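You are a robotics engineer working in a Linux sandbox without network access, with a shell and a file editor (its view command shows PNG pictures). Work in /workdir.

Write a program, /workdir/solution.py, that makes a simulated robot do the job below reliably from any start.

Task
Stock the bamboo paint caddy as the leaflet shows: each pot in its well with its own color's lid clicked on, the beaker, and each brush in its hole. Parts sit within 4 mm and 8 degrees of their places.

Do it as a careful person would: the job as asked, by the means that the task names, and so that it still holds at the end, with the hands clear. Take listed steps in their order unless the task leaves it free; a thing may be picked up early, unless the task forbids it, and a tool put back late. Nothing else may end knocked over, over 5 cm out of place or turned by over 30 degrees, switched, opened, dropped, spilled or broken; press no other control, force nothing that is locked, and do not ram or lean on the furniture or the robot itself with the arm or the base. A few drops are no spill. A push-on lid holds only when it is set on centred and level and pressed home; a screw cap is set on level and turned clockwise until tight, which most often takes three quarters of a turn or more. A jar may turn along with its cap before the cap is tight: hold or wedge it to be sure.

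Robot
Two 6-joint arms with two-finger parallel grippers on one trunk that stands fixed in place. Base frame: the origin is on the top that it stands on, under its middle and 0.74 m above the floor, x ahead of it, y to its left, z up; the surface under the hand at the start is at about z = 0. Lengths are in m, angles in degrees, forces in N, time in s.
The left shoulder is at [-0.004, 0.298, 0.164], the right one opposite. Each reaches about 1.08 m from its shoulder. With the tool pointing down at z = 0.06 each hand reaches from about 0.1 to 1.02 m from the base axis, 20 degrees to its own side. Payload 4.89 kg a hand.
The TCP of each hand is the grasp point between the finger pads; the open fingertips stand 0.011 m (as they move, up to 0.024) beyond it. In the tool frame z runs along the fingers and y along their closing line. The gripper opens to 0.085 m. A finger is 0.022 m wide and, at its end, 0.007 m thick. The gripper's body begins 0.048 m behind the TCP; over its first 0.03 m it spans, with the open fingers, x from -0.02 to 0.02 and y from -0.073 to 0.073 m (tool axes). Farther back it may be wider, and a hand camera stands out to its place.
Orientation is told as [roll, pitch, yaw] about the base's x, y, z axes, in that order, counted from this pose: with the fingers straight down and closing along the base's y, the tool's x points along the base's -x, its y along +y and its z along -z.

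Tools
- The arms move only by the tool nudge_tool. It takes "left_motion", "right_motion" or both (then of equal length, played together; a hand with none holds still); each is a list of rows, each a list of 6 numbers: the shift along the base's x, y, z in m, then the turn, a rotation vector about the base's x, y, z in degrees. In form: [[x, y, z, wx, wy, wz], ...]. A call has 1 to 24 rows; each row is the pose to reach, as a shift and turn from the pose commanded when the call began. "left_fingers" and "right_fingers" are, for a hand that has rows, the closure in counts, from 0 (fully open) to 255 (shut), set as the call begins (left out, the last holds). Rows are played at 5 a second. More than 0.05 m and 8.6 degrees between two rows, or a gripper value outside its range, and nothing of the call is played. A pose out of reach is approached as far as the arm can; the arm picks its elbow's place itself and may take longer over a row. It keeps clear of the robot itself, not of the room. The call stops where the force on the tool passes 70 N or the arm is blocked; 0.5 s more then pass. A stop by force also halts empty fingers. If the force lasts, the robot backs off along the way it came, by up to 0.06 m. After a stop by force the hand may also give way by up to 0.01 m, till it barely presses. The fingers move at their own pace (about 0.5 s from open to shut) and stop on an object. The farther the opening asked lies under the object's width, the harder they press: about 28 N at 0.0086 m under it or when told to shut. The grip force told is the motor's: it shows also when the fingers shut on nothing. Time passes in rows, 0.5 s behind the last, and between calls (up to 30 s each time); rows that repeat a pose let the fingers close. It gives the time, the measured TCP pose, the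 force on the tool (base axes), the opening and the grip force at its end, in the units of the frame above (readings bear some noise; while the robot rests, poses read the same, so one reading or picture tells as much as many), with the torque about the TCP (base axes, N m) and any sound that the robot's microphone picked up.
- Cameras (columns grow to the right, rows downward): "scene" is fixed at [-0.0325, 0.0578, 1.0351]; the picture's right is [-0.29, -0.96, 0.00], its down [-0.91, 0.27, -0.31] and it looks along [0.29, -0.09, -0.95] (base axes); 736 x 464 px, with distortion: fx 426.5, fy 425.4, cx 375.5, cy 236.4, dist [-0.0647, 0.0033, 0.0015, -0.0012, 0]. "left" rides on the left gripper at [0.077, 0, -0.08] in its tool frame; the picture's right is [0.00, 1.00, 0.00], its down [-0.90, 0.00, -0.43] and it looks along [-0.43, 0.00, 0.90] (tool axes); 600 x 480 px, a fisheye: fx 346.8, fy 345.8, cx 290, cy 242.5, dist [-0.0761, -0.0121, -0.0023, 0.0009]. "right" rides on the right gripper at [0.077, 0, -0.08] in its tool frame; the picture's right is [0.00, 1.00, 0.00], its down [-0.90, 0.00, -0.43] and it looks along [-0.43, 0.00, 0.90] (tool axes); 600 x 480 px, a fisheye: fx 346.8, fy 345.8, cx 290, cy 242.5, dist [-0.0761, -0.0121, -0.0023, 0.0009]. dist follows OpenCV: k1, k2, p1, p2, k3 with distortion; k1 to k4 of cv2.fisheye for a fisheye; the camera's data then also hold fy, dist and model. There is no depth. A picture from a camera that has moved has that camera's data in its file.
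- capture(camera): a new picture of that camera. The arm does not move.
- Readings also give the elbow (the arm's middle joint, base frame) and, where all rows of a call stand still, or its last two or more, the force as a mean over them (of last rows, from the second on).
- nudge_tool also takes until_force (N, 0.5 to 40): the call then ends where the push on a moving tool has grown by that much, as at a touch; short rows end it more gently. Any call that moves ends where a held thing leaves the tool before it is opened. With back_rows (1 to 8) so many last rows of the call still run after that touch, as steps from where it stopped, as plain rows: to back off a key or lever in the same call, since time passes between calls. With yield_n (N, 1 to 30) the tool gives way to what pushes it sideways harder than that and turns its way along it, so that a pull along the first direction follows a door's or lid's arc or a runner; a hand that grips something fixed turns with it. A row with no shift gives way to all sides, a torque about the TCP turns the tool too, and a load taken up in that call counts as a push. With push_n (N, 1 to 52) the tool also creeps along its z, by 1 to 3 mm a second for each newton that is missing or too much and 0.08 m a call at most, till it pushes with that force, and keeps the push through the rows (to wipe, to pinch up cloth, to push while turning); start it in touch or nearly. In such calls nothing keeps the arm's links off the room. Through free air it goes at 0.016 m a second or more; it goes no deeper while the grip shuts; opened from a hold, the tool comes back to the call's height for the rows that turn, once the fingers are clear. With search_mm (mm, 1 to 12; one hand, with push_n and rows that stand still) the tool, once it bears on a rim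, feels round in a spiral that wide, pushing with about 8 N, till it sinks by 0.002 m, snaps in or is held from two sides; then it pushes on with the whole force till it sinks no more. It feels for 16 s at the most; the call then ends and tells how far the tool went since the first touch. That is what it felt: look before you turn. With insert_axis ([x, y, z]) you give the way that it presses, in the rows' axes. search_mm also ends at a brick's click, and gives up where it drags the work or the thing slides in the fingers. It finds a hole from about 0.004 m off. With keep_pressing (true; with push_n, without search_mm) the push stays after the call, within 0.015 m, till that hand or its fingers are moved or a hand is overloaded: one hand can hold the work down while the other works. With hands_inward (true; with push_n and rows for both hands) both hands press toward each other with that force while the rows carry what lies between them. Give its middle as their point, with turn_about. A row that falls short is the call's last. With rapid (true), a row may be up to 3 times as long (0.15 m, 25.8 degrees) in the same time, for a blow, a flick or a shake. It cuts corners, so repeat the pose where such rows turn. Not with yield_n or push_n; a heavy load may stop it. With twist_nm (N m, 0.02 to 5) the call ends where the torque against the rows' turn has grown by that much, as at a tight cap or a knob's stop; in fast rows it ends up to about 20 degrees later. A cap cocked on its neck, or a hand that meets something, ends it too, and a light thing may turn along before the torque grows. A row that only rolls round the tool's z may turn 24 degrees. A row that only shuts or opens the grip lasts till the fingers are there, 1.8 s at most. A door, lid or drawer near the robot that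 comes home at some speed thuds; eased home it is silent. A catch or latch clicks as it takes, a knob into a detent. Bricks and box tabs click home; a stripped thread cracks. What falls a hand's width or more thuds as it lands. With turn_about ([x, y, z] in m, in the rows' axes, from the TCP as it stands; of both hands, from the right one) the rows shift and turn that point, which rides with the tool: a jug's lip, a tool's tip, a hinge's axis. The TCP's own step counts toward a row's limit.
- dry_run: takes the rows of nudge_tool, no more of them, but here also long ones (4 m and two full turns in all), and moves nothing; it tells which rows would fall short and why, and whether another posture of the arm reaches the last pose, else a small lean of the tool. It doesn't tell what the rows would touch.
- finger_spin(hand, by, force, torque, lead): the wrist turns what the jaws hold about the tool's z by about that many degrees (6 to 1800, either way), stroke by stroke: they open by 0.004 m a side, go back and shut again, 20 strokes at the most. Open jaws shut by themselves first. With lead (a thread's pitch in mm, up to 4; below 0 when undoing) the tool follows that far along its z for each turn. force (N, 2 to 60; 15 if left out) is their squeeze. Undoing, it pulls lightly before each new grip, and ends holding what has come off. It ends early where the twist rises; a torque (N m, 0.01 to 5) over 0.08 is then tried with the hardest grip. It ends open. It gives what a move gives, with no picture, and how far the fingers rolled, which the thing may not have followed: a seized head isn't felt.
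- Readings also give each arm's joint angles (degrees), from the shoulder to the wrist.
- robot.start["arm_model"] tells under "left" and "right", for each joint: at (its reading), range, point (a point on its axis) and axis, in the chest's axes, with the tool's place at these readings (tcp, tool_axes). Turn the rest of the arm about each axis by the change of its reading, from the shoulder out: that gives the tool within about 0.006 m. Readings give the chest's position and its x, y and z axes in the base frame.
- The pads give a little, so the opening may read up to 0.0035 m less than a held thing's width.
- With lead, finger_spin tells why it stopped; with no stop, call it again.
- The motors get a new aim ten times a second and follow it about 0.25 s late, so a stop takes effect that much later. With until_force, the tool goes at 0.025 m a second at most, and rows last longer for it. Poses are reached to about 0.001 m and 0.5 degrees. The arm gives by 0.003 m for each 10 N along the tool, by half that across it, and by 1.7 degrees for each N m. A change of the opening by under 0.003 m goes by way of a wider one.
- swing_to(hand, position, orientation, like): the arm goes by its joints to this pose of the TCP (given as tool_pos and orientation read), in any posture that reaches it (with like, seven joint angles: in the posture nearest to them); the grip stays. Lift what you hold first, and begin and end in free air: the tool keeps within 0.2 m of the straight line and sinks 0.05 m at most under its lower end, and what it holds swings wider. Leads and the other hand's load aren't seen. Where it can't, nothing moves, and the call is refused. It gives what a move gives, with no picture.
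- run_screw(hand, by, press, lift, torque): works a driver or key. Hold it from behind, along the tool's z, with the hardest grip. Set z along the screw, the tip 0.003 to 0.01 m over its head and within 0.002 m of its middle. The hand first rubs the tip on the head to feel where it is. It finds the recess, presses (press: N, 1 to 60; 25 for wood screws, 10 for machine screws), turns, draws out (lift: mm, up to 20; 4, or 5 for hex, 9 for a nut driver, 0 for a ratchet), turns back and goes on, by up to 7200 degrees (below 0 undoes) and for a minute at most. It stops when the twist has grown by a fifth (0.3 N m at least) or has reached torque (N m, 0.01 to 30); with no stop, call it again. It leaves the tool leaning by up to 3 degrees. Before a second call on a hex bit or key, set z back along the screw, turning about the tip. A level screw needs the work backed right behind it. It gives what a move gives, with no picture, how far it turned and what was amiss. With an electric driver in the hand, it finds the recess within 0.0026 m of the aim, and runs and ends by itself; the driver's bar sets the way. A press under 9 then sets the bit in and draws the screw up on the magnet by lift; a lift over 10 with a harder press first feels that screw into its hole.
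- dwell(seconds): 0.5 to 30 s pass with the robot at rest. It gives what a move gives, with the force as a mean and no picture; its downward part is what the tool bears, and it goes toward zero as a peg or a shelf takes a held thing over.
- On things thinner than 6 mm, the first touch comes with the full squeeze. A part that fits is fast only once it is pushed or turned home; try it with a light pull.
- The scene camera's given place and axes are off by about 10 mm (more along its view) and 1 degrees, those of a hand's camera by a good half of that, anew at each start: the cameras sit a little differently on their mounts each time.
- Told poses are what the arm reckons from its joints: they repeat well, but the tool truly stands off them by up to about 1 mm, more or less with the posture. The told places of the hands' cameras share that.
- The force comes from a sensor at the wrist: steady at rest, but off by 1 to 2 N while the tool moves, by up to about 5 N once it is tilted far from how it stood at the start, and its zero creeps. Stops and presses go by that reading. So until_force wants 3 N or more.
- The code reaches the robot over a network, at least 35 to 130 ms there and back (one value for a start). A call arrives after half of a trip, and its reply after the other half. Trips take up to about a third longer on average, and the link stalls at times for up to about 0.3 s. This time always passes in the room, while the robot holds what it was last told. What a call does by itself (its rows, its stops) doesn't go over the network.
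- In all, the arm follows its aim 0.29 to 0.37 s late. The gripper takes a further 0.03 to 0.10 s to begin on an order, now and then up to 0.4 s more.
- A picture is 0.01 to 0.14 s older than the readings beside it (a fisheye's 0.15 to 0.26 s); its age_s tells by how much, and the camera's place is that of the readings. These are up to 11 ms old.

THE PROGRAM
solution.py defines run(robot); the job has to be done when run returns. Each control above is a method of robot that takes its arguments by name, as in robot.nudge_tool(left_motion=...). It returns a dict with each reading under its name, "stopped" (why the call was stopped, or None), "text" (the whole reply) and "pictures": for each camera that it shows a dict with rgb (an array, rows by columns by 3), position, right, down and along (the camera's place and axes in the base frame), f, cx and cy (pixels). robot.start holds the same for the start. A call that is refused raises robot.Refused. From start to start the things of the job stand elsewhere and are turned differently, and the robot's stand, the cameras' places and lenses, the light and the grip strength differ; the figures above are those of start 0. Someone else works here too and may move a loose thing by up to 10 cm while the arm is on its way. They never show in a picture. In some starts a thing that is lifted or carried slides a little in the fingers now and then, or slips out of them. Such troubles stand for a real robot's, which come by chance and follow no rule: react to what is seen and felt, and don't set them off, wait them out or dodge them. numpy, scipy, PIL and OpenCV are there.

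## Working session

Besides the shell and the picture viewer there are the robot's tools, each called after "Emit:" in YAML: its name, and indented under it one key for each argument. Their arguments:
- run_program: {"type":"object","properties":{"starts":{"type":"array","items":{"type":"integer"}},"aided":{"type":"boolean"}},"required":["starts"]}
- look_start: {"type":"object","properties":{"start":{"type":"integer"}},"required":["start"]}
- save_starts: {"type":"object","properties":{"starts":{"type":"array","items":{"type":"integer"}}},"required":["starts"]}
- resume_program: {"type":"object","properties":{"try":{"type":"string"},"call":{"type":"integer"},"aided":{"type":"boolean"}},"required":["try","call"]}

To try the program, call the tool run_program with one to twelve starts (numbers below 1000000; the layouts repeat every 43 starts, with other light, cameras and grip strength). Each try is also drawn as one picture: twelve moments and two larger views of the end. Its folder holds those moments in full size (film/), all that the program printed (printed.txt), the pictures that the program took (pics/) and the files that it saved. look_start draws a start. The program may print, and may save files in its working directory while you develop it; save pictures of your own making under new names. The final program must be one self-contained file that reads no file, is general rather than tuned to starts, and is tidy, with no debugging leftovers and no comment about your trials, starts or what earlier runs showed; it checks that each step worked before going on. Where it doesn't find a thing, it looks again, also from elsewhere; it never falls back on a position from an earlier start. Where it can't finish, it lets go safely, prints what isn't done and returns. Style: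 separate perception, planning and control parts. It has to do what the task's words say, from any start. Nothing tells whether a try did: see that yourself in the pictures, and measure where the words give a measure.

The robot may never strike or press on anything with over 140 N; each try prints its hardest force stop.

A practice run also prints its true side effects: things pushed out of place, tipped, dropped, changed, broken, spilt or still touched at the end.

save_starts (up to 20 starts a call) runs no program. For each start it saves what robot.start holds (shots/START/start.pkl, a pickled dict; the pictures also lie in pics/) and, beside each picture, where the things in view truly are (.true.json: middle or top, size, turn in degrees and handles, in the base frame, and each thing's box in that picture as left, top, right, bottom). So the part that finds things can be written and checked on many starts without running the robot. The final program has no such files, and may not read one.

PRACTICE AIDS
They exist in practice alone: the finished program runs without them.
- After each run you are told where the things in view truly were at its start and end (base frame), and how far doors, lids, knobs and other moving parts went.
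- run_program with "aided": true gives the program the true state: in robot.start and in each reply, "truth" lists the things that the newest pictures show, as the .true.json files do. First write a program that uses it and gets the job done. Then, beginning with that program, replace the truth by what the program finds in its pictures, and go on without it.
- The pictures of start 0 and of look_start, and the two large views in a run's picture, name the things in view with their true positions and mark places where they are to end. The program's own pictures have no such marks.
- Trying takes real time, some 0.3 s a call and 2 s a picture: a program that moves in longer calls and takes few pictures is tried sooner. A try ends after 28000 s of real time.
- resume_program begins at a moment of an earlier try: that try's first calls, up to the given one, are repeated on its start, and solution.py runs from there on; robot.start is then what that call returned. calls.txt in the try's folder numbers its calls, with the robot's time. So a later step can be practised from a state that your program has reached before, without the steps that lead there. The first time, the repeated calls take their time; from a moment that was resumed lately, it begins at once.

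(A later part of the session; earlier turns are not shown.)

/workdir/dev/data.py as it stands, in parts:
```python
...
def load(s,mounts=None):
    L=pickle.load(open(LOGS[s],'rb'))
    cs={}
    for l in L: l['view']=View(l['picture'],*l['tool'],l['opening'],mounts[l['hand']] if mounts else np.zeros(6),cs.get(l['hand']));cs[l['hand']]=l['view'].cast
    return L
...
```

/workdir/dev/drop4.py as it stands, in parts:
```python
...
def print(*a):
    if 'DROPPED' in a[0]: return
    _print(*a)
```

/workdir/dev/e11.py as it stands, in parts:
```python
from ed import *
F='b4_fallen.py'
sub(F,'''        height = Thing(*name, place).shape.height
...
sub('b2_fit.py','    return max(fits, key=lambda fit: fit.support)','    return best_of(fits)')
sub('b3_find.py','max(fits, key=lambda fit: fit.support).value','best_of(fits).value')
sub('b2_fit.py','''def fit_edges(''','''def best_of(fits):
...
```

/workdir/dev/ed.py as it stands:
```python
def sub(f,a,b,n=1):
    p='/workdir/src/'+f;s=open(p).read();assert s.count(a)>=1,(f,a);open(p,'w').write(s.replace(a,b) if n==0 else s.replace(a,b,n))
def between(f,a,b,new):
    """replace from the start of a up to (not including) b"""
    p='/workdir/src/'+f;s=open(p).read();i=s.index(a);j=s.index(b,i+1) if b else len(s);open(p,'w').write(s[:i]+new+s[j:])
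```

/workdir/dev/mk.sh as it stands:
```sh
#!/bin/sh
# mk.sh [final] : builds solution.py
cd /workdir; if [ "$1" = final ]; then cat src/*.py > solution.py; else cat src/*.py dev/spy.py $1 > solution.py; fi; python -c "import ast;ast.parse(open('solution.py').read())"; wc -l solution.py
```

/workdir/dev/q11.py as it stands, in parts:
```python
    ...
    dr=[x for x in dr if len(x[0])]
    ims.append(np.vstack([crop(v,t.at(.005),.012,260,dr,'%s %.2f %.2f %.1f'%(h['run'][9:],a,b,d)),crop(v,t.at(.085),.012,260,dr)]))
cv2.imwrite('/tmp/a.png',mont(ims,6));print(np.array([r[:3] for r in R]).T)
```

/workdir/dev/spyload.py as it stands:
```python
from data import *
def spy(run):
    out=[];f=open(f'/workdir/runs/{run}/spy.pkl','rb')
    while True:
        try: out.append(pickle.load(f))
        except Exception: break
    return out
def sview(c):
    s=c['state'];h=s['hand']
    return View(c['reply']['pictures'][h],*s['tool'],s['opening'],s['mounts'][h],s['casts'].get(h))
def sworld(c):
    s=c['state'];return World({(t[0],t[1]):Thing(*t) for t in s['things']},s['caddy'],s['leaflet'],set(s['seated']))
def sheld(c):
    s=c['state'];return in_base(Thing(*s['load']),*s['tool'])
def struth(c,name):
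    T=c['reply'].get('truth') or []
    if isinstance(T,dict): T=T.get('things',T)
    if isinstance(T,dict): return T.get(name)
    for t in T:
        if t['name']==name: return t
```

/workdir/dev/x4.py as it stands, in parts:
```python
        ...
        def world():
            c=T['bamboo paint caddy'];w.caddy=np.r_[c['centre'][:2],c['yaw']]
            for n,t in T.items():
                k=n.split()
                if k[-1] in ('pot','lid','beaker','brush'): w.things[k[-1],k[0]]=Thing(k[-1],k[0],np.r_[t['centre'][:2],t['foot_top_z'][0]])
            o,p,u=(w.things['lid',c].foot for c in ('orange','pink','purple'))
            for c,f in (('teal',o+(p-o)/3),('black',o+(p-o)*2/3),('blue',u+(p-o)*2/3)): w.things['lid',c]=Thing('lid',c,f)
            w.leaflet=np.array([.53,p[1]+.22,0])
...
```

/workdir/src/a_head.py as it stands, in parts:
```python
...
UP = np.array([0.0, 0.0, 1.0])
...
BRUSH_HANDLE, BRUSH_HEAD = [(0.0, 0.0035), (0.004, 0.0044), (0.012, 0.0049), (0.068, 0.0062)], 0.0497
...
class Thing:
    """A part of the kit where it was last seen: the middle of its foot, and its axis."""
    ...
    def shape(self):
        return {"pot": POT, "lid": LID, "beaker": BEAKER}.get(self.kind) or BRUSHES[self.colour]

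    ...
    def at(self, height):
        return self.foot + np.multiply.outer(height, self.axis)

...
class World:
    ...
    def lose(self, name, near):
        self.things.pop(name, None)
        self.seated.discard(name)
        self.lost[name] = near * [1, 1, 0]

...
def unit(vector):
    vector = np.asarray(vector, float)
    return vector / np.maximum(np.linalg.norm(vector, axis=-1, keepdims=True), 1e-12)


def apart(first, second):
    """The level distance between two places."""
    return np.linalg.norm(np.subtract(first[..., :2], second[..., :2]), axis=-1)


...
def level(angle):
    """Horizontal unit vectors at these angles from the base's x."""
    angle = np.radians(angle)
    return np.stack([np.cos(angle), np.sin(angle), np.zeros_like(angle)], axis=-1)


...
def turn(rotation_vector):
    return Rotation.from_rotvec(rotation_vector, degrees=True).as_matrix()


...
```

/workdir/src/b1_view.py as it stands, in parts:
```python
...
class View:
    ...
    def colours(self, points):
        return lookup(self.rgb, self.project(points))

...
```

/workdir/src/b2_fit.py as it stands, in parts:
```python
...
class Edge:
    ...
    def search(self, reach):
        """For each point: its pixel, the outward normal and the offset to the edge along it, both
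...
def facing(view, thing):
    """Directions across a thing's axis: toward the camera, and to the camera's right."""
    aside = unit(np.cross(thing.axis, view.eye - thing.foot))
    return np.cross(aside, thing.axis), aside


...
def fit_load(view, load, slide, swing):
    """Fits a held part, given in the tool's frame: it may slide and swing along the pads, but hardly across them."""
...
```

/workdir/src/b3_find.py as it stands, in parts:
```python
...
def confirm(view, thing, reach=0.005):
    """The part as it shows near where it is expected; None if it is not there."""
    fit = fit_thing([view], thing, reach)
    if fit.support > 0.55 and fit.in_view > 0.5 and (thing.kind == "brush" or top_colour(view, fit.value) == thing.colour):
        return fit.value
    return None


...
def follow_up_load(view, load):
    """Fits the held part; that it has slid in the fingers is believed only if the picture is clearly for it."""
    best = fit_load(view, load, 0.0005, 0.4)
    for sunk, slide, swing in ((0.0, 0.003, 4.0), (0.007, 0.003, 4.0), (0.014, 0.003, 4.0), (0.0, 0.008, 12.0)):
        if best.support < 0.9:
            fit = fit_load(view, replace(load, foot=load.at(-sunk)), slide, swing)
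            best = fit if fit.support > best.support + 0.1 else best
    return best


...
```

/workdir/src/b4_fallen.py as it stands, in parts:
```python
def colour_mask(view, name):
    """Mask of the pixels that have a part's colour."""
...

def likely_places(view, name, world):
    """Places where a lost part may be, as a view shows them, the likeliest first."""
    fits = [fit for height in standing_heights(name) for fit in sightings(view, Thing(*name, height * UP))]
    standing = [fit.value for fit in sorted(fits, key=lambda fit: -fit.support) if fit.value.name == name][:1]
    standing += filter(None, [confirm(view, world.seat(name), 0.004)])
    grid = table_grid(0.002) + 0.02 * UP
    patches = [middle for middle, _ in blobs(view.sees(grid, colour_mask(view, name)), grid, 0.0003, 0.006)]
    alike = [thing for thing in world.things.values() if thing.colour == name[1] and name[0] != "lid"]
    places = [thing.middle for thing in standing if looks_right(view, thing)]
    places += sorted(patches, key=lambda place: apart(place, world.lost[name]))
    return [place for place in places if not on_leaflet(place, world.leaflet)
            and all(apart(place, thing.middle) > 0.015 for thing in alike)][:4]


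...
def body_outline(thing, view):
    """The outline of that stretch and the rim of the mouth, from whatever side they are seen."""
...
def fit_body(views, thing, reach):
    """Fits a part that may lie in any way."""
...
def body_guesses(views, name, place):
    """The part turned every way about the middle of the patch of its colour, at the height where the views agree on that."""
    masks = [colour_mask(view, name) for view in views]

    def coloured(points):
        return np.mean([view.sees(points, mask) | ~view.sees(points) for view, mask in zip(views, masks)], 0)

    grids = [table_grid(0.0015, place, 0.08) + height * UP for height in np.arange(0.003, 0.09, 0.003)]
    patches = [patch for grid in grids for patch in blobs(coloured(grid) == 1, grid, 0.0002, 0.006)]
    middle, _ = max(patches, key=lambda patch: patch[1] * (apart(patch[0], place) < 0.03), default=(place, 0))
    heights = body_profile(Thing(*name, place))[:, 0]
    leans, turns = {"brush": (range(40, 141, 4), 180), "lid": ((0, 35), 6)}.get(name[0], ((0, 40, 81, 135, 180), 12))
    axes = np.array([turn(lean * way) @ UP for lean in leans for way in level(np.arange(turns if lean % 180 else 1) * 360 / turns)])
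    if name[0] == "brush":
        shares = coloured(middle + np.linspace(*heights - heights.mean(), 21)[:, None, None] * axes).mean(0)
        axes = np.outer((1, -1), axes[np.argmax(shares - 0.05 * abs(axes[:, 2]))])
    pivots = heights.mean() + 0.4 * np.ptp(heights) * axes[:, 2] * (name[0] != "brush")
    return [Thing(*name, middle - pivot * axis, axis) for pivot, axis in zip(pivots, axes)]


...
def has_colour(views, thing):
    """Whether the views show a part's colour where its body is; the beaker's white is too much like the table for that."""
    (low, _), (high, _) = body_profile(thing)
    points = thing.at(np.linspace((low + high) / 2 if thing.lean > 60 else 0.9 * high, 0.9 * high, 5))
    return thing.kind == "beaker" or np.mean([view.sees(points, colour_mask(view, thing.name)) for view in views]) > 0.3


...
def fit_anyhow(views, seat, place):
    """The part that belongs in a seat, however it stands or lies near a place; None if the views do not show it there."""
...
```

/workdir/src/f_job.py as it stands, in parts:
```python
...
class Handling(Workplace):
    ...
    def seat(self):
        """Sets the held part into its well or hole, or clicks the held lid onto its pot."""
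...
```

```bash
cd /workdir; grep -A12 "^406 " runs/029_start252/spy.txt | cut -c1-150; grep -A12 "^368 " runs/023_start98/spy.txt | cut -c1-150; cat src/e_ctrl.py
```

```text
406 capture stock advance seat
   # load ('brush', 'blue') moved [ 0.3 -0.4  0.1] [-0.2  0.2] tilt -0.1 sup 0.82
   # caddy [304.4 -59.4  95.8]
407 626.5 r 6 [0.3367, 0.08, 0.1392] [-0.1, -0.3, 60.0] F [-0.6, 0.2, -0.7] w 0.0125 32.0
408 627.4 r 1 [0.3364, 0.0795, 0.1344] [0.0, -0.3, 60.0] F [-0.6, 0.6, -0.7] w 0.0125 31.4
409 628.4 r 1 [0.3363, 0.0798, 0.1308] [-0.1, -0.3, 60.0] F [-0.3, 0.1, -0.3] w 0.0125 32.1
410 629.3 r 1 [0.3355, 0.0786, 0.1262] [0.0, -0.3, 60.0] F [-0.4, 0.2, -0.3] w 0.0125 32.2
411 630.2 r 1 [0.3369, 0.0789, 0.1232] [0.0, -0.3, 60.0] F [-1.0, 0.7, -0.5] w 0.0125 31.9
412 633.8 r 16 [0.3368, 0.0787, 0.1] [-0.1, -0.4, 60.0] F [-0.4, 0.7, 0.1] w 0.0125 31.4 stopped in row 14 (right hand): the force on the tool changed
   # touch ('brush', 'blue') short 0.3 off [ 0.6 -0.3]
413 635.1 r 2 [0.3368, 0.0787, 0.1] [-0.1, -0.4, 60.0] F [-0.7, 0.6, -0.4] w 0.0261 0.1
414 637.1 r 6 [0.3366, 0.079, 0.1747] [-0.1, -0.4, 60.0] F [-0.4, 0.2, -0.8] w 0.0261 0.1
415 capture g stock advance
368 capture stock advance seat
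   # load ('brush', 'blue') moved [0.2 0.3 1.5] [-1.  -0.3] tilt -1.0 sup 0.94
   # caddy [ 222.2 -162.8  175.4]
369 621.8 r 6 [0.0919, -0.1084, 0.14] [-0.3, -0.9, 60.2] F [0.5, -0.2, 0.1] w 0.0121 14.8
370 622.7 r 1 [0.0916, -0.1069, 0.1369] [-0.3, -0.9, 60.2] F [0.1, -0.5, -0.6] w 0.0121 15.1
371 624.1 r 3 [0.0914, -0.1072, 0.1245] [-0.3, -0.9, 60.2] F [0.1, -0.7, -0.4] w 0.0121 15.5
372 627.6 r 16 [0.0917, -0.1065, 0.1003] [-0.2, -1.0, 60.2] F [0.5, -0.3, 0.2] w 0.0121 15.2 stopped in row 15 (right hand): the force on the tool cha
   # touch ('brush', 'blue') short -1.3 off [0.1 0.9]
373 629.0 r 2 [0.0916, -0.1067, 0.1003] [-0.2, -1.0, 60.2] F [0.1, -0.3, 0.1] w 0.0259 0.0
374 631.0 r 6 [0.0916, -0.1072, 0.1749] [0.3, -0.9, 60.2] F [0.4, -0.5, -0.2] w 0.0259 0.1
375 capture g stock advance
   # fit confirm ('brush', 'blue') [  92.1 -106.2    8. ] [-0.2  0.  -0. ] [-0. -0.] sup 0.95 view 1.00
   # STOCKED (('brush', 'blue'),) True 56
# ======================================================================================
# Control
# ======================================================================================

ROW_SHIFT, ROW_TURN, MAX_ROWS = 0.040, 7.5, 24
RUN_IN = 0.016
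TOUCH, BUMP, LID_PRESS, CADDY_DRAG = 4.0, 6.0, 9.0, 20.0


class Trouble(Exception):
    """A step did not go as meant; the job looks again and tries anew."""


def paced(leg):
    """The poses of a leg spaced into rows, with a gentle start and end."""
    steps = np.diff(leg, axis=0)
    effort = np.maximum(np.linalg.norm(steps[:, :3], axis=1) / ROW_SHIFT, np.linalg.norm(steps[:, 3:], axis=1) / ROW_TURN)
    covered = np.r_[0, np.cumsum(effort)]
    ramp = [0.3, 0.7] if covered[-1] > 1 else [0.5]
    speeds = np.r_[ramp, np.ones(max(0, int(np.ceil(covered[-1] - 2)))), ramp[::-1]]
    marks = covered[-1] * np.cumsum(speeds) / speeds.sum()
    return np.stack([np.interp(marks, covered, column) for column in leg.T], -1)


class Control:
    """Drives the arms and the grippers, and takes the pictures."""

    def __init__(self, robot):
        self.robot = robot
        self.reading = robot.start
        self.mounts = {hand: np.zeros(6) for hand in HANDS}
        self.casts = {}
        self.at_rest = True
        self.clicks = 0

    def tool(self, hand):
        return read_tool(self.reading, hand)

    def pose(self, hand):
        _, tilt, yaw = self.reading[hand + "_orientation"]
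        return np.r_[self.reading[hand + "_tool_pos"], yaw, tilt]

    def poses(self):
        return {hand: self.pose(hand) for hand in HANDS}

    def opening(self, hand):
        return self.reading[hand + "_gripper_width"]

    def rows(self, hand, poses):
        position, axes = self.tool(hand)
        turns = Rotation.from_matrix(tool_axes(poses) @ axes.T).as_rotvec(degrees=True)
        for row in range(1, len(turns)):
            if np.linalg.norm(turns[row] - turns[row - 1]) > 180:
                turns[row] -= 360 * unit(turns[row])
        return np.c_[poses[:, :3] - position, turns]

    def send(self, hand, rows, opening=None, **options):
        """Plays rows in one call; returns why it was stopped, or None."""
        rows = np.asarray(rows, float)
        options[hand + "_motion"] = rows.tolist()
        if opening is not None:
            options[hand + "_fingers"] = int(np.clip(round(255 * (1 - opening / MAX_OPENING)), 0, 255))
        try:
            self.reading = self.robot.nudge_tool(**options)
        except self.robot.Refused as refusal:
            raise Trouble(f"a move was refused: {refusal}") from refusal
        self.at_rest = len(rows) > 1 and np.allclose(rows[-3:], rows[-1]) and not self.reading["stopped"]
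        self.clicks += any(sound in self.reading["text"].partition("heard:")[2] for sound in ("snap", "click"))
        return self.reading["stopped"]

    def follow(self, hand, legs, opening=None):
        """Moves through free air along these legs and comes to rest at their end."""
        poses = np.vstack([paced(leg) for leg in legs] + [legs[-1][-1]] * 2)
        for part in np.array_split(poses, -(-len(poses) // (MAX_ROWS - 1))):
            stopped = self.send(hand, self.rows(hand, part), opening)
            if stopped:
                raise Trouble(stopped)
            miss = self.rows(hand, part[-1:])[0]
            if np.linalg.norm(miss[:3]) > 0.012 or np.linalg.norm(miss[3:]) > 4:
                raise Trouble(f"the {hand} hand fell short of its pose")

    def glide(self, hand, goal, opening=None):
        """Moves straight to a pose nearby."""
        start = self.pose(hand)
        start[3] = goal[3] + wrap(start[3] - goal[3])
        self.follow(hand, [np.array([start, goal])], opening)

    def rise(self, hand, height):
        self.glide(hand, shifted(self.pose(hand), height * UP))

    def feel(self, hand, shift, force, pace):
        """Moves by a shift at most, by pace a row; tells whether that ended at a touch of this force."""
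        shares = np.linspace(0, 1, min(MAX_ROWS, int(np.linalg.norm(shift) / pace) + 1) + 1)[1:]
        return self.send(hand, np.outer(shares, np.r_[shift, 0, 0, 0]), until_force=force) is not None

    def steer_down(self, hand, point, target):
        """Comes down from RUN_IN above till a point of the tool is at a target, or till a touch. A joint that turns
        back overshoots, so what the arm leaves over is worked off on the way down, and only in part at each step."""
        for height in np.linspace(RUN_IN, 0.0, 5)[1:]:
            position, axes = self.tool(hand)
            miss = target + height * UP - position - axes @ point
            share = 0.6 * (np.linalg.norm(miss[:2]) > 0.00035)
            if (share or not height) and self.feel(hand, miss * [share, share, 1.0], BUMP, 0.006):
                return

    def set_opening(self, hand, opening):
        self.send(hand, np.zeros((2, 6)), opening)

    def in_reach(self, hand, legs):
        """Asks the robot whether it would get all along these legs."""
        poses = np.vstack(legs)
        poses = poses[np.unique(np.linspace(0, len(poses) - 1, MAX_ROWS).round().astype(int))]
        try:
            answer = self.robot.dry_run(**{hand + "_motion": self.rows(hand, poses).tolist()})
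        except self.robot.Refused:
            return False
        return "fall short" not in answer["text"]

    def look(self, hand):
        if not self.at_rest:
            self.send(hand, np.zeros((2, 6)))
        picture = self.robot.capture(camera=hand)["pictures"][hand]
        view = View(picture, *self.tool(hand), self.opening(hand), self.mounts[hand], self.casts.get(hand))
        self.casts[hand] = view.cast
        return view
```

```bash
cd /workdir/dev; python - <<'E'
from ed import *
sub('b3_find.py','''        if best.support < 0.9:
            fit = fit_load(view, replace(''','''        if best.support < (0.75 if sunk else 0.9):
            fit = fit_load(view, replace(''')
sub('b4_fallen.py','''def likely_places(''','''def seated_guesses(seat):
    """A part in its seat; a brush has so much play in its hole that it may lean to any side."""
    ways = level(np.arange(0.0, 360.0, 60.0)) if seat.kind == "brush" else []
    return [seat] + [replace(seat, axis=turn(4 * way) @ UP) for way in ways]


def likely_places(''')
sub('b4_fallen.py','''    standing += filter(None, [confirm(view, world.seat(name), 0.004)])
''','''    standing += itertools.islice(filter(None, (confirm(view, guess, 0.004) for guess in seated_guesses(world.seat(name)))), 1)
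''')
E
grep -n -A8 "def fit_anyhow" ../src/b4_fallen.py; sh mk.sh final; cat > t10.py <<'E'
from spyload import *
np.set_printoptions(precision=1,suppress=True)
for run,ns,name in (('029_start252',(432,436,439,445),('brush','green')),('029_start247',(380,384),('brush','red')),('029_start254',(403,407),('brush','red'))):
  S=spy(run)
  for c in S:
    if c['n'] in ns:
      v=sview(c);w=sworld(c);w.lose(name,w.seat(name).foot)
      print(run,c['n'],w.seat(name).foot*1e3,[p*1e3 for p in likely_places(v,name,w)])
E
OMP_NUM_THREADS=1 python t10.py
```

```text
137:def fit_anyhow(views, seat, place):
138-    """The part that belongs in a seat, however it stands or lies near a place; None if the views do not show it there."""
139-    name = seat.name
140-    if seat.kind != "lid":
141-        guesses = [Thing(*name, np.r_[place[:2], height]) for height in standing_heights(name) + [SEAT_Z]]
142-        if apart(place, seat.foot) < 0.04:
143-            guesses += [replace(seat, axis=turn(4 * way) @ UP) for way in level(np.arange(0.0, 360.0, 60.0))]
144-        fit = best_of(fit_thing(views, guess, 0.004, lean=2.0) for guess in guesses)
145-        if fit.support > 0.65 and fit.in_view > 0.3:
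2141 solution.py
029_start252 432 [290.6  74.    8. ] [array([285.2,  67.8,  77.8])]
029_start252 436 [290.6  74.    8. ] [array([286.4,  67. ,  77.8])]
029_start252 439 [290.6  74.    8. ] []
029_start252 445 [290.6  74.    8. ] [array([414.6, 510.2,  20. ])]
029_start247 380 [410.6 -82.7   8. ] [array([410.3, -90. ,  83. ]), array([417.2, -72.4,  20. ])]
029_start247 384 [410.6 -82.7   8. ] [array([411.6, -88.2,  82.8]), array([424.9, -75.6,  20. ]), array([267.7, 368.9,  20. ])]
029_start254 403 [ 474.8 -175.4    8. ] [array([ 469.3, -177.2,   75. ]), array([ 466.3, -177.4,   83. ])]
029_start254 407 [ 474.8 -175.4    8. ] [array([ 469.2, -176.9,   75. ]), array([ 467.3, -178.2,   82.8]), array([261.2, 360.1,  20. ]), array([475.8, 507.1,  20. ])]
```

```bash
cd /workdir/dev; python - <<'E'
from ed import *
sub('b4_fallen.py','''        if apart(place, seat.foot) < 0.04:
            guesses += [replace(seat, axis=turn(4 * way) @ UP) for way in level(np.arange(0.0, 360.0, 60.0))]
''','''        guesses += seated_guesses(seat) if apart(place, seat.foot) < 0.04 else []
''')
E
sh mk.sh final; cd ..; grep -E "DROP|RELOCATE|PRINT|SHIFTED|SETDOWN|capture relocate" runs/028_start34/spy.txt | cut -c1-150 | awk '/capture/{printf "%s:%s ", $1, $4; next}{print ""; print}' | grep -v '^$' | tail -60 | cut -c1-400
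```

```text
2140 solution.py
   # SETDOWN ('lid', 'orange') [240.   40.    4.2] 0
571:sweep 574:look_round 580:look_round 583:look_round 
   # RELOCATE ('lid', 'orange') (array([239.8,  39.9,   4.2]), 0, True) ([0.24, 0.04, 0.004], 0)
   # PRINT orange lid: it does not sit on its pot
   # PRINT orange lid: it has turned in the fingers
   # PRINT orange lid: it does not sit on its pot
   # SETDOWN ('lid', 'orange') [360.   40.    4.2] 0
624:sweep 629:look_round 634:look_round 639:look_round 
   # RELOCATE ('lid', 'orange') (array([360.2,  40.3,   4.2]), 0, True) ([0.36, 0.041, 0.004], 0)
   # PRINT orange lid: it does not sit on its pot
   # PRINT orange lid: it has turned in the fingers
   # SETDOWN ('lid', 'orange') [240.   40.    4.2] 0
   # DROP ('lid', 'yellow') [ 238.4 -229.8  134.1]
689:sweep 692:look_round 698:look_round 701:look_round 
   # RELOCATE ('lid', 'yellow') (array([ 237. , -224.4,    4.2]), 0, True) ([0.237, -0.224, 0.004], 0)
   # DROP ('beaker', 'white') [394.9 -74.5 103.5]
736:sweep 739:look_round 742:look_round 745:look_round 
   # RELOCATE ('beaker', 'white') (array([389.8, -67.5,  55. ]), 0, True) ([0.39, -0.067, 0.055], 0)
   # DROP ('brush', 'blue') [ 413.5 -339.   102.9]
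778:sweep 781:look_round 784:look_round 787:look_round 
   # RELOCATE ('brush', 'blue') (array([ 414.4, -339.5,   73. ]), 1, False) ([0.415, -0.339, 0.074], 0)
   # DROP ('brush', 'green') [ 354.1 -303.7  102.3]
821:sweep 824:look_round 827:look_round 830:look_round 833:sweep 836:look_round 839:look_round 842:look_round 845:sweep 848:sweep 851:sweep 854:sweep 857:sweep 862:look_round 865:look_round 868:look_round 872:sweep 875:sweep 878:look_round 881:look_round 884:look_round 888:sweep 891:sweep 894:sweep 897:sweep 900:sweep 903:sweep 909:sweep 912:sweep 915:sweep 918:sweep 921:sweep 924:sweep 927:sweep 
   # RELOCATE ('brush', 'green') False ([0.389, -0.215, 0.007], 90)
   # PRINT green brush: it was not found
   # DROP ('brush', 'red') [ 362.2 -349.6  103.4]
970:sweep 973:look_round 976:look_round 979:look_round 
   # RELOCATE ('brush', 'red') (array([ 336.8, -296.9,   14.1]), 91, True) ([0.337, -0.296, 0.015], 90)
   # PRINT red brush: the fingers met something on their way down
986:sweep 989:look_round 992:look_round 995:look_round 
   # RELOCATE ('brush', 'red') (array([ 335.6, -297.2,   14.2]), 91, True) ([0.336, -0.297, 0.015], 90)
   # PRINT red brush: the fingers met something on their way down
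1002:sweep 1005:look_round 1008:look_round 1011:look_round 
   # RELOCATE ('brush', 'red') (array([ 335.6, -297.3,   13.9]), 91, True) ([0.336, -0.297, 0.015], 90)
   # PRINT red brush: the fingers met something on their way down
1018:sweep 1021:look_round 1024:look_round 1027:look_round 
   # RELOCATE ('brush', 'red') (array([ 335.7, -297.2,   13.8]), 92, True) ([0.336, -0.297, 0.015], 90)
   # PRINT red brush: the fingers met something on their way down
1034:sweep 1037:look_round 1043:look_round 1046:look_round 
   # RELOCATE ('brush', 'red') (array([ 335.9, -297.4,   14.3]), 90, True) ([0.336, -0.297, 0.015], 90)
   # PRINT red brush: the fingers met something on their way down
1055:sweep 1058:look_round 1061:look_round 1067:look_round 
   # RELOCATE ('brush', 'red') (array([ 335.9, -297.7,   14.4]), 90, True) ([0.336, -0.297, 0.015], 90)
   # PRINT red brush: the fingers met something on their way down
1079:sweep 1084:look_round 1089:look_round 1092:look_round 
   # RELOCATE ('brush', 'red') (array([ 335.4, -297.4,   13.7]), 91, True) ([0.336, -0.297, 0.015], 90)
   # PRINT red brush: the fingers met something on their way down
1100:sweep 1105:look_round 1108:look_round 1111:look_round 
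   # RELOCATE ('brush', 'red') (array([ 335.4, -297.7,   13.4]), 92, True) ([0.336, -0.297, 0.015], 90)
   # PRINT red brush: the fingers met something on their way down
1122:sweep 1128:look_round 1133:look_round 1138:look_round 
   # RELOCATE ('brush', 'red') (array([ 334.9, -298.2,   13.7]), 92, True) ([0.335, -0.297, 0.015], 90)
   # PRINT red brush: the fingers met something on their way down
1150:sweep 1156:look_round 1161:look_round 1164:look_round 
   # RELOCATE ('brush', 'red') (array([ 335.1, -297.8,   15.6]), 90, True) ([0.335, -0.297, 0.015], 90)
   # PRINT red brush: the fingers met something on their way down
1178:sweep 1184:look_round 1187:look_round 1193:look_round 
   # RELOCATE ('brush', 'red') (array([ 335.1, -298.2,   14. ]), 90, True) ([0.335, -0.297, 0.015], 90)
   # PRINT red brush: the fingers met something on their way down
   # PRINT Not done: blue lid, orange lid, green brush, red brush
```

```bash
cd /workdir/dev; cat > t11.py <<'E'
from spyload import *
S=spy('028_start34')
ims=[]
for n in (824,827,830,973,976,979):
  c=[c for c in S if c['n']==n][0]; ims.append(c['reply']['pictures'][c['state']['hand']]['rgb'])
cv2.imwrite('/tmp/a.png',np.vstack([np.hstack(ims[:3]),np.hstack(ims[3:])])[...,::-1])
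E
OMP_NUM_THREADS=1 python t11.py; grep -B4 "PRINT red brush: the fingers" ../runs/028_start34/spy.txt | grep stopped | cut -c1-120
```

```text
982 1629.8 r 16 [0.3425, -0.2668, 0.0435] [0.0, 15.2, 79.2] F [-0.2, -0.9, 1.5] w 0.0321 0.1 stopped in row 16 (right ha
998 1661.7 r 16 [0.3415, -0.2676, 0.0439] [-0.4, 15.0, 79.7] F [-0.1, -0.5, 1.7] w 0.0324 0.0 stopped in row 16 (right h
1014 1693.8 r 16 [0.3409, -0.2716, 0.0427] [-0.2, -9.9, 79.2] F [-0.1, -0.4, 2.2] w 0.0327 0.1 stopped in row 16 (right 
1030 1725.5 r 16 [0.3412, -0.2728, 0.0429] [0.1, -19.6, 79.1] F [0.3, -0.6, 0.6] w 0.0321 0.6 stopped in row 16 (right h
1049 1765.7 l 16 [0.3404, -0.271, 0.0429] [-0.2, 9.9, -100.5] F [-1.1, -0.2, 1.0] w 0.0321 0.1 stopped in row 16 (left h
1073 1817.8 r 15 [0.3416, -0.2666, 0.0424] [-0.1, 20.2, 79.1] F [0.5, -0.7, 2.7] w 0.0324 0.0 stopped in row 15 (right h
1096 1867.3 r 15 [0.3405, -0.2712, 0.0425] [-0.2, 9.6, -100.5] F [-0.5, -1.2, 3.6] w 0.0327 0.0 stopped in row 15 (right
1116 1907.6 r 15 [0.3404, -0.2691, 0.0444] [0.1, 10.3, 79.1] F [0.6, 0.1, 1.5] w 0.0324 0.1 stopped in row 14 (right han
1144 1962.7 r 15 [0.3396, -0.2726, 0.0423] [0.0, 9.7, -100.4] F [0.0, -0.2, 2.5] w 0.0327 0.1 stopped in row 15 (right h
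1170 2022.2 r 16 [0.3408, -0.2712, 0.0423] [-0.2, -5.0, 78.9] F [-0.3, -0.5, 2.2] w 0.0327 0.2 stopped in row 16 (right 
1199 2089.5 l 15 [0.3397, -0.2718, 0.0426] [0.1, 4.9, -100.8] F [-1.2, -0.1, 1.4] w 0.0324 0.1 stopped in row 15 (left h
```

View /tmp/a.png

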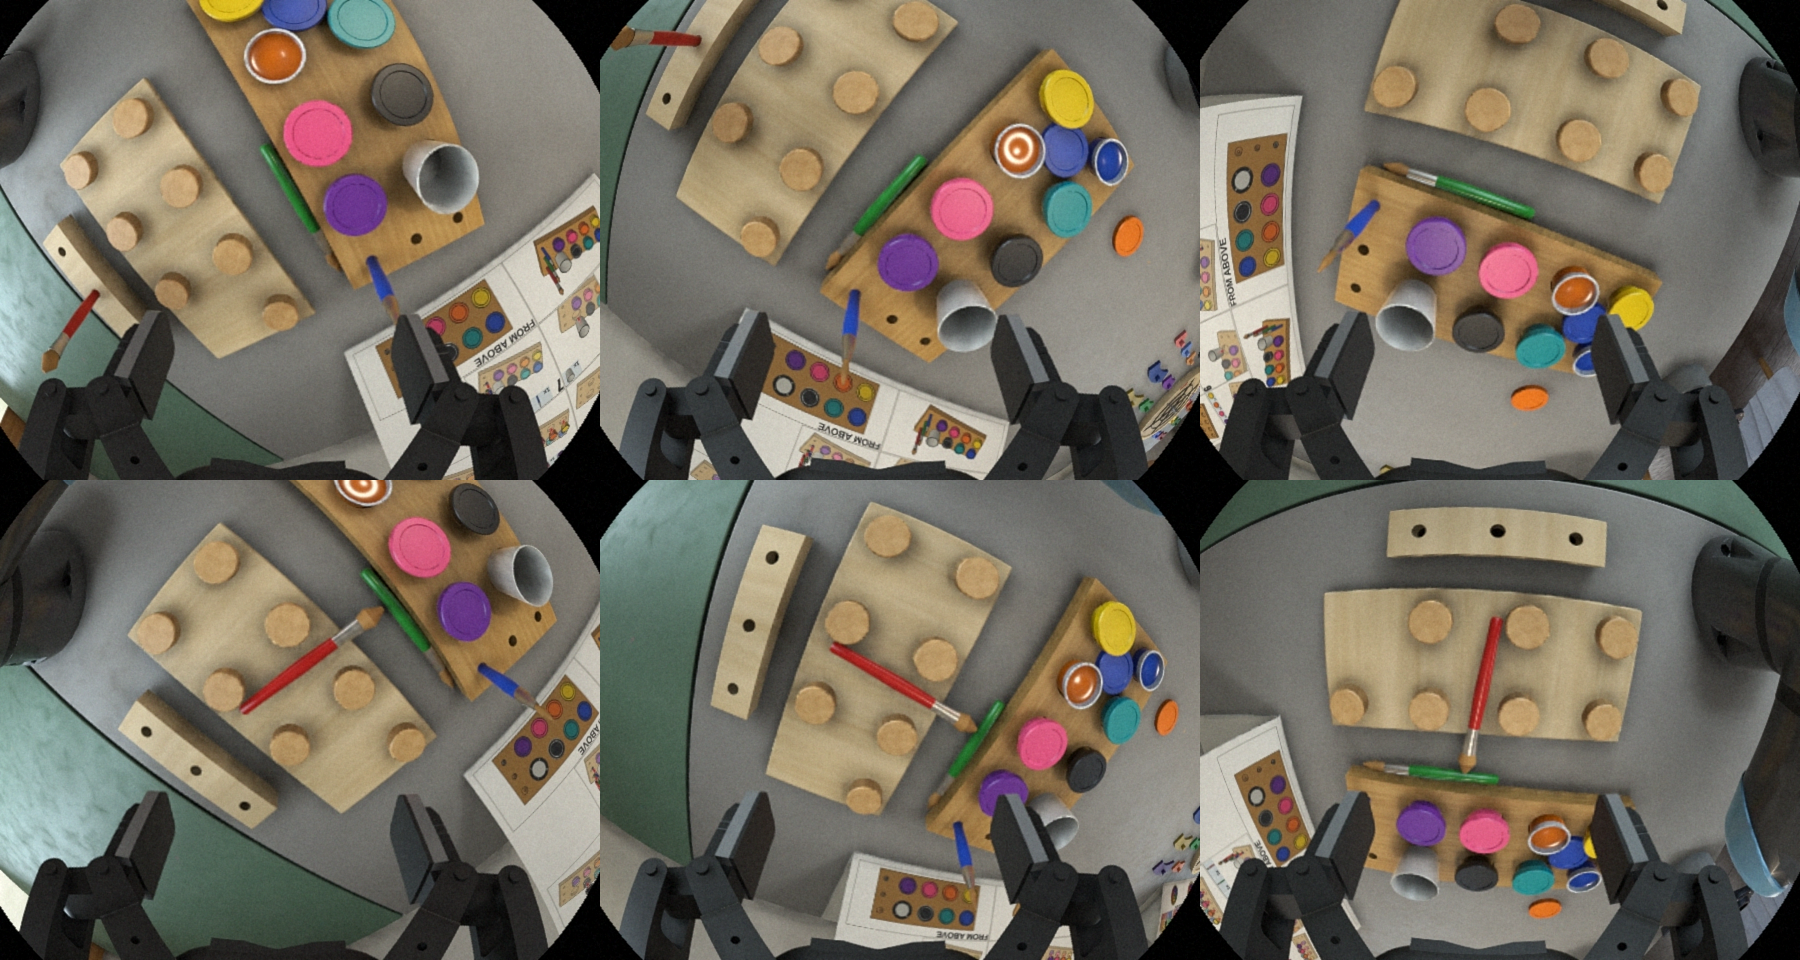

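```bash
cd /workdir/dev; cat > t11.py <<'E'
from spyload import *
np.set_printoptions(precision=2,suppress=True)
S=spy('028_start34');C={c['n']:c for c in S};name=('brush','green')
w=sworld(C[821]);w.lose(name,np.array([.354,-.304,0]))
P=likely_places(sview(C[821]),name,w);print(P)
views=[sview(C[n]) for n in (824,827,830)]
for g in body_guesses(views,name,P[0]):
    f=fit_body(views,g,0.008);f2=fit_body(views,f.value,0.003);print(g.middle*1e3,g.axis,'->',f2.value.middle*1e3,f2.value.axis,f.support,f2.support,has_colour(views,f2.value))
    print([ (int(e.search(0)[3].sum()),int((e.search(0)[4]&(abs(e.search(0)[2])<1)).sum())) for v in views for e in body_outline(f2.value,v)])
E
OMP_NUM_THREADS=1 python t11.py; cat ../src/c_kin.py | grep -n -A16 "def hand_balls"
```

```text
[array([ 0.36, -0.22,  0.02])]
[ 416.2  -218.76    3.11] [ 0.97 -0.07 -0.24] -> [ 415.3  -217.49    3.3 ] [ 0.98 -0.01 -0.21] 0.30277777777777776 0.27222222222222225 True
[(6, 0), (6, 0), (20, 7), (6, 2), (6, 0), (20, 12), (6, 2), (6, 0), (20, 7)]
[ 369.06 -215.46   14.89] [-0.97  0.07  0.24] -> [ 363.78 -216.63   17.86] [-0.95  0.03  0.31] 0.25833333333333336 0.2416666666666667 True
[(6, 0), (6, 0), (20, 4), (6, 0), (6, 0), (20, 10), (6, 0), (6, 0), (20, 15)]
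63:def hand_balls(opening):
64-    """The gripper with its camera as balls [x, y, z, radius] in the tool frame."""
65-    half = opening / 2
66-    tip = fingertip_reach(opening)
67-    balls = [(0, 0, z, 0.040) for z in (-0.09, -0.12, -0.15)]
68-    balls += [(0.080, 0, -0.101, 0.028), (0.05, 0, -0.12, 0.02), (-0.045, 0, -0.094, 0.026), (-0.045, 0, -0.116, 0.026)]
69-    for side in (-1, 1):
70-        balls += [(x, side * (half + 0.004), tip - 0.004, 0.005) for x in (-0.007, 0.0, 0.007)]
71-        balls += [(x, side * (half + 0.006), tip - back, 0.007) for x in (-0.006, 0.006) for back in (0.016, 0.028)]
72-        balls += [(x, side * (half + 0.019), tip - 0.048, 0.015) for x in (-0.006, 0.006)]
73-        balls += [(0, side * (0.6 * half + 0.028), -0.052, 0.022), (0, side * (0.3 * half + 0.040), -0.076, 0.024)]
74-    return np.array(balls)
75-
76-
77-def capsule_gap(points, start, end, radius):
78-    """Distance from points to the surface of a capsule."""
79-    axis = end - start
```

```bash
cd /workdir/dev; cat >> t11.py <<'E'
for s in (1,-1):
  for dx in (0,-.008):
    ax=s*unit([.97,-.07,0]);g=Thing(*name,np.array([.3926+dx-.0,-.217,.009])-0.045*ax,ax)
    f=fit_body(views,g,0.008);f2=fit_body(views,f.value,0.003);print(g.middle*1e3,g.axis,'->',f2.value.middle*1e3,f2.value.axis,f.support,f2.support,has_colour(views,f2.value))
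ims=[np.where(colour_mask(v,name)[...,None]>0,[255,0,255],v.rgb).astype(np.uint8) for v in views]
cv2.imwrite('/tmp/a.png',np.hstack([im[100:330,150:400] for im in ims])[...,::-1].repeat(2,0).repeat(2,1))
E
OMP_NUM_THREADS=1 python t11.py
```

```text
[array([ 0.36, -0.22,  0.02])]
[ 416.2  -218.76    3.11] [ 0.97 -0.07 -0.24] -> [ 415.3  -217.49    3.3 ] [ 0.98 -0.01 -0.21] 0.30277777777777776 0.27222222222222225 True
[(6, 0), (6, 0), (20, 7), (6, 2), (6, 0), (20, 12), (6, 2), (6, 0), (20, 7)]
[ 369.06 -215.46   14.89] [-0.97  0.07  0.24] -> [ 363.78 -216.63   17.86] [-0.95  0.03  0.31] 0.25833333333333336 0.2416666666666667 True
[(6, 0), (6, 0), (20, 4), (6, 0), (6, 0), (20, 10), (6, 0), (6, 0), (20, 15)]
[ 417.54 -218.8     9.  ] [ 1.   -0.07  0.  ] -> [ 415.53 -217.62    3.8 ] [ 0.98 -0.02 -0.19] 0.3083333333333334 0.2638888888888889 True
[ 409.54 -218.8     9.  ] [ 1.   -0.07  0.  ] -> [ 409.75 -217.41    3.94] [ 0.97 -0.02 -0.23] 0.26388888888888895 0.25000000000000006 True
[ 367.66 -215.2     9.  ] [-1.    0.07 -0.  ] -> [ 366.58 -213.99    7.31] [-0.99  0.12  0.01] 0.2833333333333334 0.2611111111111111 True
[ 359.66 -215.2     9.  ] [-1.    0.07 -0.  ] -> [ 356.96 -212.86    7.1 ] [-0.99  0.12 -0.01] 0.3361111111111112 0.3027777777777778 True
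```

View /tmp/a.png

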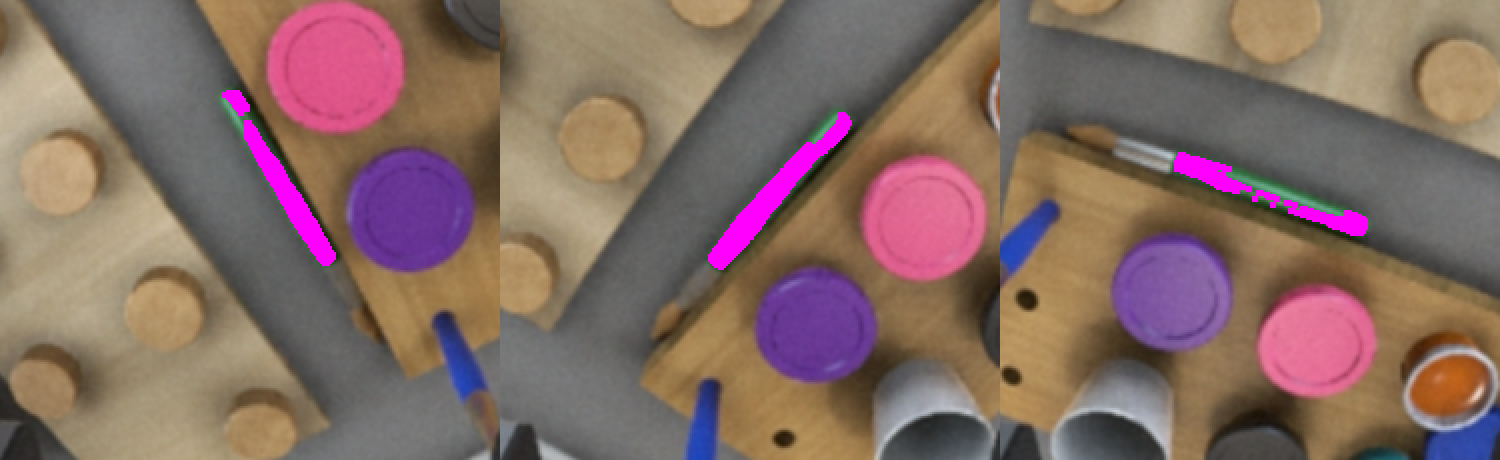

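```bash
cd /workdir/dev; cat t7.py; cp -r ../src /tmp/src_bak; python - <<'E'
from ed import *
sub('b4_fallen.py','''    masks = [colour_mask(view, name) for view in views]
''','''    masks = [cv2.dilate(colour_mask(view, name), None, iterations=2 * (name[0] == "brush")) for view in views]
''')
E
sh mk.sh final; OMP_NUM_THREADS=1 python t11.py | head -5
```

```text
from spyload import *
from PIL import Image
C=[c for c in spy('027_start109') if c['name']=='capture' and c['n']>=428]
name=('brush','red');w=sworld(C[1]);w.lost[name]=w.seat(name).foot
v=sview(C[1]);pl=likely_places(v,name,w);print(np.round(pl,3))
im=Image.new('RGB',(1200,960))
for i,c in enumerate(C[:4]): im.paste(Image.fromarray(c['reply']['pictures'][c['args']['camera']]['rgb']),(600*(i%2),480*(i//2)))
im.resize((900,720)).save('/workdir/pics/v.png')
t=fit_anyhow([sview(c) for c in C[2:5]],w.seat(name),pl[0]);print(t and (t.middle,t.lean))
2140 solution.py
[array([ 0.36, -0.22,  0.02])]
[ 342.7  -211.44   16.23] [-0.98  0.1   0.17] -> [ 339.02 -210.91    7.39] [-0.99  0.12 -0.  ] 0.6444444444444444 0.6583333333333332 True
[(6, 4), (6, 2), (20, 12), (6, 6), (6, 6), (20, 12), (6, 6), (6, 0), (20, 14)]
[ 390.4  -216.45    7.77] [ 0.98 -0.1  -0.17] -> [ 387.81 -216.57    4.71] [ 0.99 -0.1  -0.07] 0.6833333333333332 0.6777777777777777 True
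[(6, 5), (6, 3), (20, 13), (6, 5), (6, 4), (20, 12), (6, 4), (6, 5), (20, 12)]
```

```bash
cd /workdir; grep -c "RELOCATE ('brush" runs/*/spy.txt | grep -v ':0' | tr '\n' ' '; ls dev; cat > dev/t12.py <<'E'
from spyload import *
import glob,re,sys
np.set_printoptions(precision=2,suppress=True,linewidth=200)
out=[]
for d in sorted(glob.glob('/workdir/runs/*')):
  try: L=open(d+'/spy.txt').read().split('\n')
  except Exception: continue
  if not any('RELOCATE' in l for l in L): continue
  C={c['n']:c for c in spy(d.split('/')[-1])};cur=[]
  for l in L:
    if 'capture' in l and 'sweep' in l: sw=int(l.split()[0]);cur=[]
    if 'capture' in l and 'look_round' in l: cur.append(int(l.split()[0]))
    m=re.search(r"RELOCATE \('(\w+)', '(\w+)'\)",l)
    if m and cur and C[cur[-1]].get('state'):
      out.append((d.split('/')[-1],(m[1],m[2]),[C[n] for n in cur[-3:]],C[sw],l))
    if m: cur=[]
for o in out:
  for c in o[2]+[o[3]]:
    h=c['state']['hand'];c['reply']={'pictures':{h:c['reply']['pictures'][h]},'truth':c['reply'].get('truth')}
pickle.dump(out,open('/tmp/reloc.pkl','wb'));print(len(out),sum(o[1][0]=='brush' for o in out))
E
cd dev; python t12.py
```

```text
runs/016_start1/spy.txt:1 runs/016_start11/spy.txt:3 runs/016_start3/spy.txt:2 runs/018_start3/spy.txt:4 runs/018_start8/spy.txt:3 runs/019_start55/spy.txt:1 runs/023_start93/spy.txt:1 runs/023_start98/spy.txt:1 runs/024_start101/spy.txt:1 runs/024_start134/spy.txt:3 runs/024_start141/spy.txt:4 runs/026_start114/spy.txt:1 runs/026_start177/spy.txt:1 runs/027_start109/spy.txt:1 runs/028_start32/spy.txt:2 runs/028_start34/spy.txt:13 runs/028_start35/spy.txt:2 runs/028_start37/spy.txt:3 runs/029_start247/spy.txt:1 runs/029_start252/spy.txt:1 runs/029_start254/spy.txt:1 NOTES.md
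clutter0.pkl
clutter12.pkl
clutter20.pkl
clutter24.pkl
clutter5.pkl
clutter6.pkl
common.py
data.py
drop1.py
drop2.py
drop3.py
drop4.py
e1.py
e10.py
e11.py
e12.py
e2.py
e3.py
e4.py
e5.py
e6.py
e7.py
e8.py
e9.py
ed.py
exp_trim.py
fall.pkl
fallfit.pkl
fit1.py
fit2.py
fit3.py
g1.py
g2.py
g3.py
hands.png
held1.pkl
k1.py
k2.py
k3.py
layouts.png
layouts.py
leaf.pkl
m_scene0.png
m_scene18.png
m_scene27.png
m_scene36.png
m_scene9.png
mk.sh
mkfall.py
mkheld.py
mkheld2.py
mkleaf.py
mkmoves.py
montage.py
mounts.pkl
moves1.pkl
pl1.py
pl2.py
pl3.py
pl4.py
pl5.py
q1.py
q10.py
q11.py
q12.py
q2.py
q3.py
q4.py
q5.py
q6.py
q7.py
q8.py
q9.py
rect.png
rep.sh
rows0.pkl
rows1.pkl
slide1.py
solution_012.py
spy.py
spyload.py
src_012
t.png
t1.py
t10.py
t11.py
t2.py
t3.py
t4.py
t5.py
t6.py
t7.py
t7b.py
t7c.py
t8.py
t9.py
v1.png
v2.png
v3.png
v4.png
v5.png
v6.png
v7.png
v8.png
x1.py
x2.py
x3.py
x4.py
xlib.py
137 45
```

```bash
cd /workdir/dev; cat > t13.py <<'E'
from spyload import *
import re,sys
np.set_printoptions(precision=0,suppress=True,linewidth=200)
R=pickle.load(open('/tmp/reloc.pkl','rb'))
def head(views,b):
    pts=b.at(b.shape.height-np.linspace(0.010,BRUSH_HEAD-0.004,12));o=[]
    for v in views:
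        _,aside=facing(v,b)
        c=np.log(np.array([v.colours(pts+k*aside) for k in (-.011,-.002,0,.002,.011)])+20)
        o.append(np.minimum(np.linalg.norm(c[1:4]-c[0],axis=-1),np.linalg.norm(c[1:4]-c[4],axis=-1)).mean())
    return np.mean(o)
for run,name,cs,sw,l in R:
  if name[0] not in sys.argv[1:]: continue
  try:
    w=sworld(sw);T=None
    for t in cs[-1]['reply']['truth'] or []:
        k=t['name'].split()
        if (k[-1],k[0])==name: T=np.array(t['centre'])
    if T is None: continue
    w.lose(name,T)
    P=likely_places(sview(sw),name,w);P.sort(key=lambda p:apart(p,T))
    views=[sview(c) for c in cs]
    t=fit_anyhow(views,w.seat(name),P[0]) if P else None
    ex=''
    if t and name[0]=='brush':
        L=t.shape.height-BRUSH_HEAD;ex='%.2f %.2f'%(head(views,t),head(views,replace(t,foot=t.at(L),axis=-t.axis)))
    print(run,sw['n'],name,t and ((t.middle-T)*1e3,round(t.lean)),ex)
  except Exception as e: print(run,'ERR',repr(e))
E
OMP_NUM_THREADS=1 python t13.py brush
```

```text
016_start1 583 ('brush', 'green') (array([-0.,  0., -1.]), 93) 0.30 0.04
016_start11 584 ('brush', 'blue') (array([-1., -1., -1.]), 90) 0.35 0.04
016_start11 688 ('brush', 'blue') (array([-1., -1.,  0.]), 94) 0.48 0.09
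016_start11 720 ('brush', 'green') (array([ 0., -1., -3.]), 92) 0.41 0.03
016_start3 621 ('brush', 'green') (array([-0., -0., -1.]), 91) 0.38 0.02
016_start3 652 ('brush', 'green') (array([-1.,  0., -1.]), 93) 0.27 0.06
018_start3 109 ('brush', 'blue') (array([0., 1., 0.]), 91) 0.36 0.12
018_start3 141 ('brush', 'blue') (array([0., 0., 1.]), 88) 0.41 0.03
018_start3 357 ('brush', 'green') (array([ 1.,  1., -0.]), 0) 0.61 0.19
018_start8 134 ('brush', 'blue') (array([-0.,  1., -1.]), 89) 0.56 0.02
018_start8 177 ('brush', 'green') (array([-0.,  0., -0.]), 0) 0.53 0.23
028_start32 721 ('brush', 'blue') (array([ 0., -0., -1.]), 0) 0.33 0.14
028_start32 783 ('brush', 'red') (array([ 0.,  0., -0.]), 0) 0.27 0.29
028_start34 778 ('brush', 'blue') (array([-1., -0., -1.]), 1) 0.42 0.16
028_start34 970 ('brush', 'red') (array([-0., -1., -1.]), 91) 0.72 0.12
028_start34 986 ('brush', 'red') (array([-0., -0., -1.]), 91) 0.72 0.11
028_start34 1002 ('brush', 'red') (array([-0., -0., -1.]), 91) 0.70 0.11
028_start34 1018 ('brush', 'red') (array([-0., -0., -1.]), 92) 0.74 0.11
028_start34 1034 ('brush', 'red') (array([-0., -0., -1.]), 90) 0.76 0.14
028_start34 1055 ('brush', 'red') (array([-0., -1., -1.]), 90) 0.83 0.13
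028_start34 1079 ('brush', 'red') (array([-1., -0., -1.]), 92) 0.78 0.10
028_start34 1100 ('brush', 'red') (array([-1., -1., -2.]), 92) 0.73 0.09
028_start34 1122 ('brush', 'red') (array([-0., -1., -1.]), 91) 0.73 0.10
028_start34 1150 ('brush', 'red') (array([ 0., -1.,  1.]), 90) 0.78 0.11
028_start34 1178 ('brush', 'red') (array([ 0., -1., -1.]), 90) 0.78 0.13
028_start35 754 ('brush', 'red') (array([-0., -1., -0.]), 95) 0.57 0.08
028_start35 781 ('brush', 'red') (array([ 1., -0., -1.]), 89) 0.64 0.14
028_start37 945 ('brush', 'blue') (array([-1., -0., -1.]), 90) 0.34 0.10
028_start37 969 ('brush', 'blue') (array([-0.,  0., -0.]), 89) 0.31 0.02
028_start37 1061 ('brush', 'red') (array([-0.,  0.,  0.]), 6) 0.30 0.12
```

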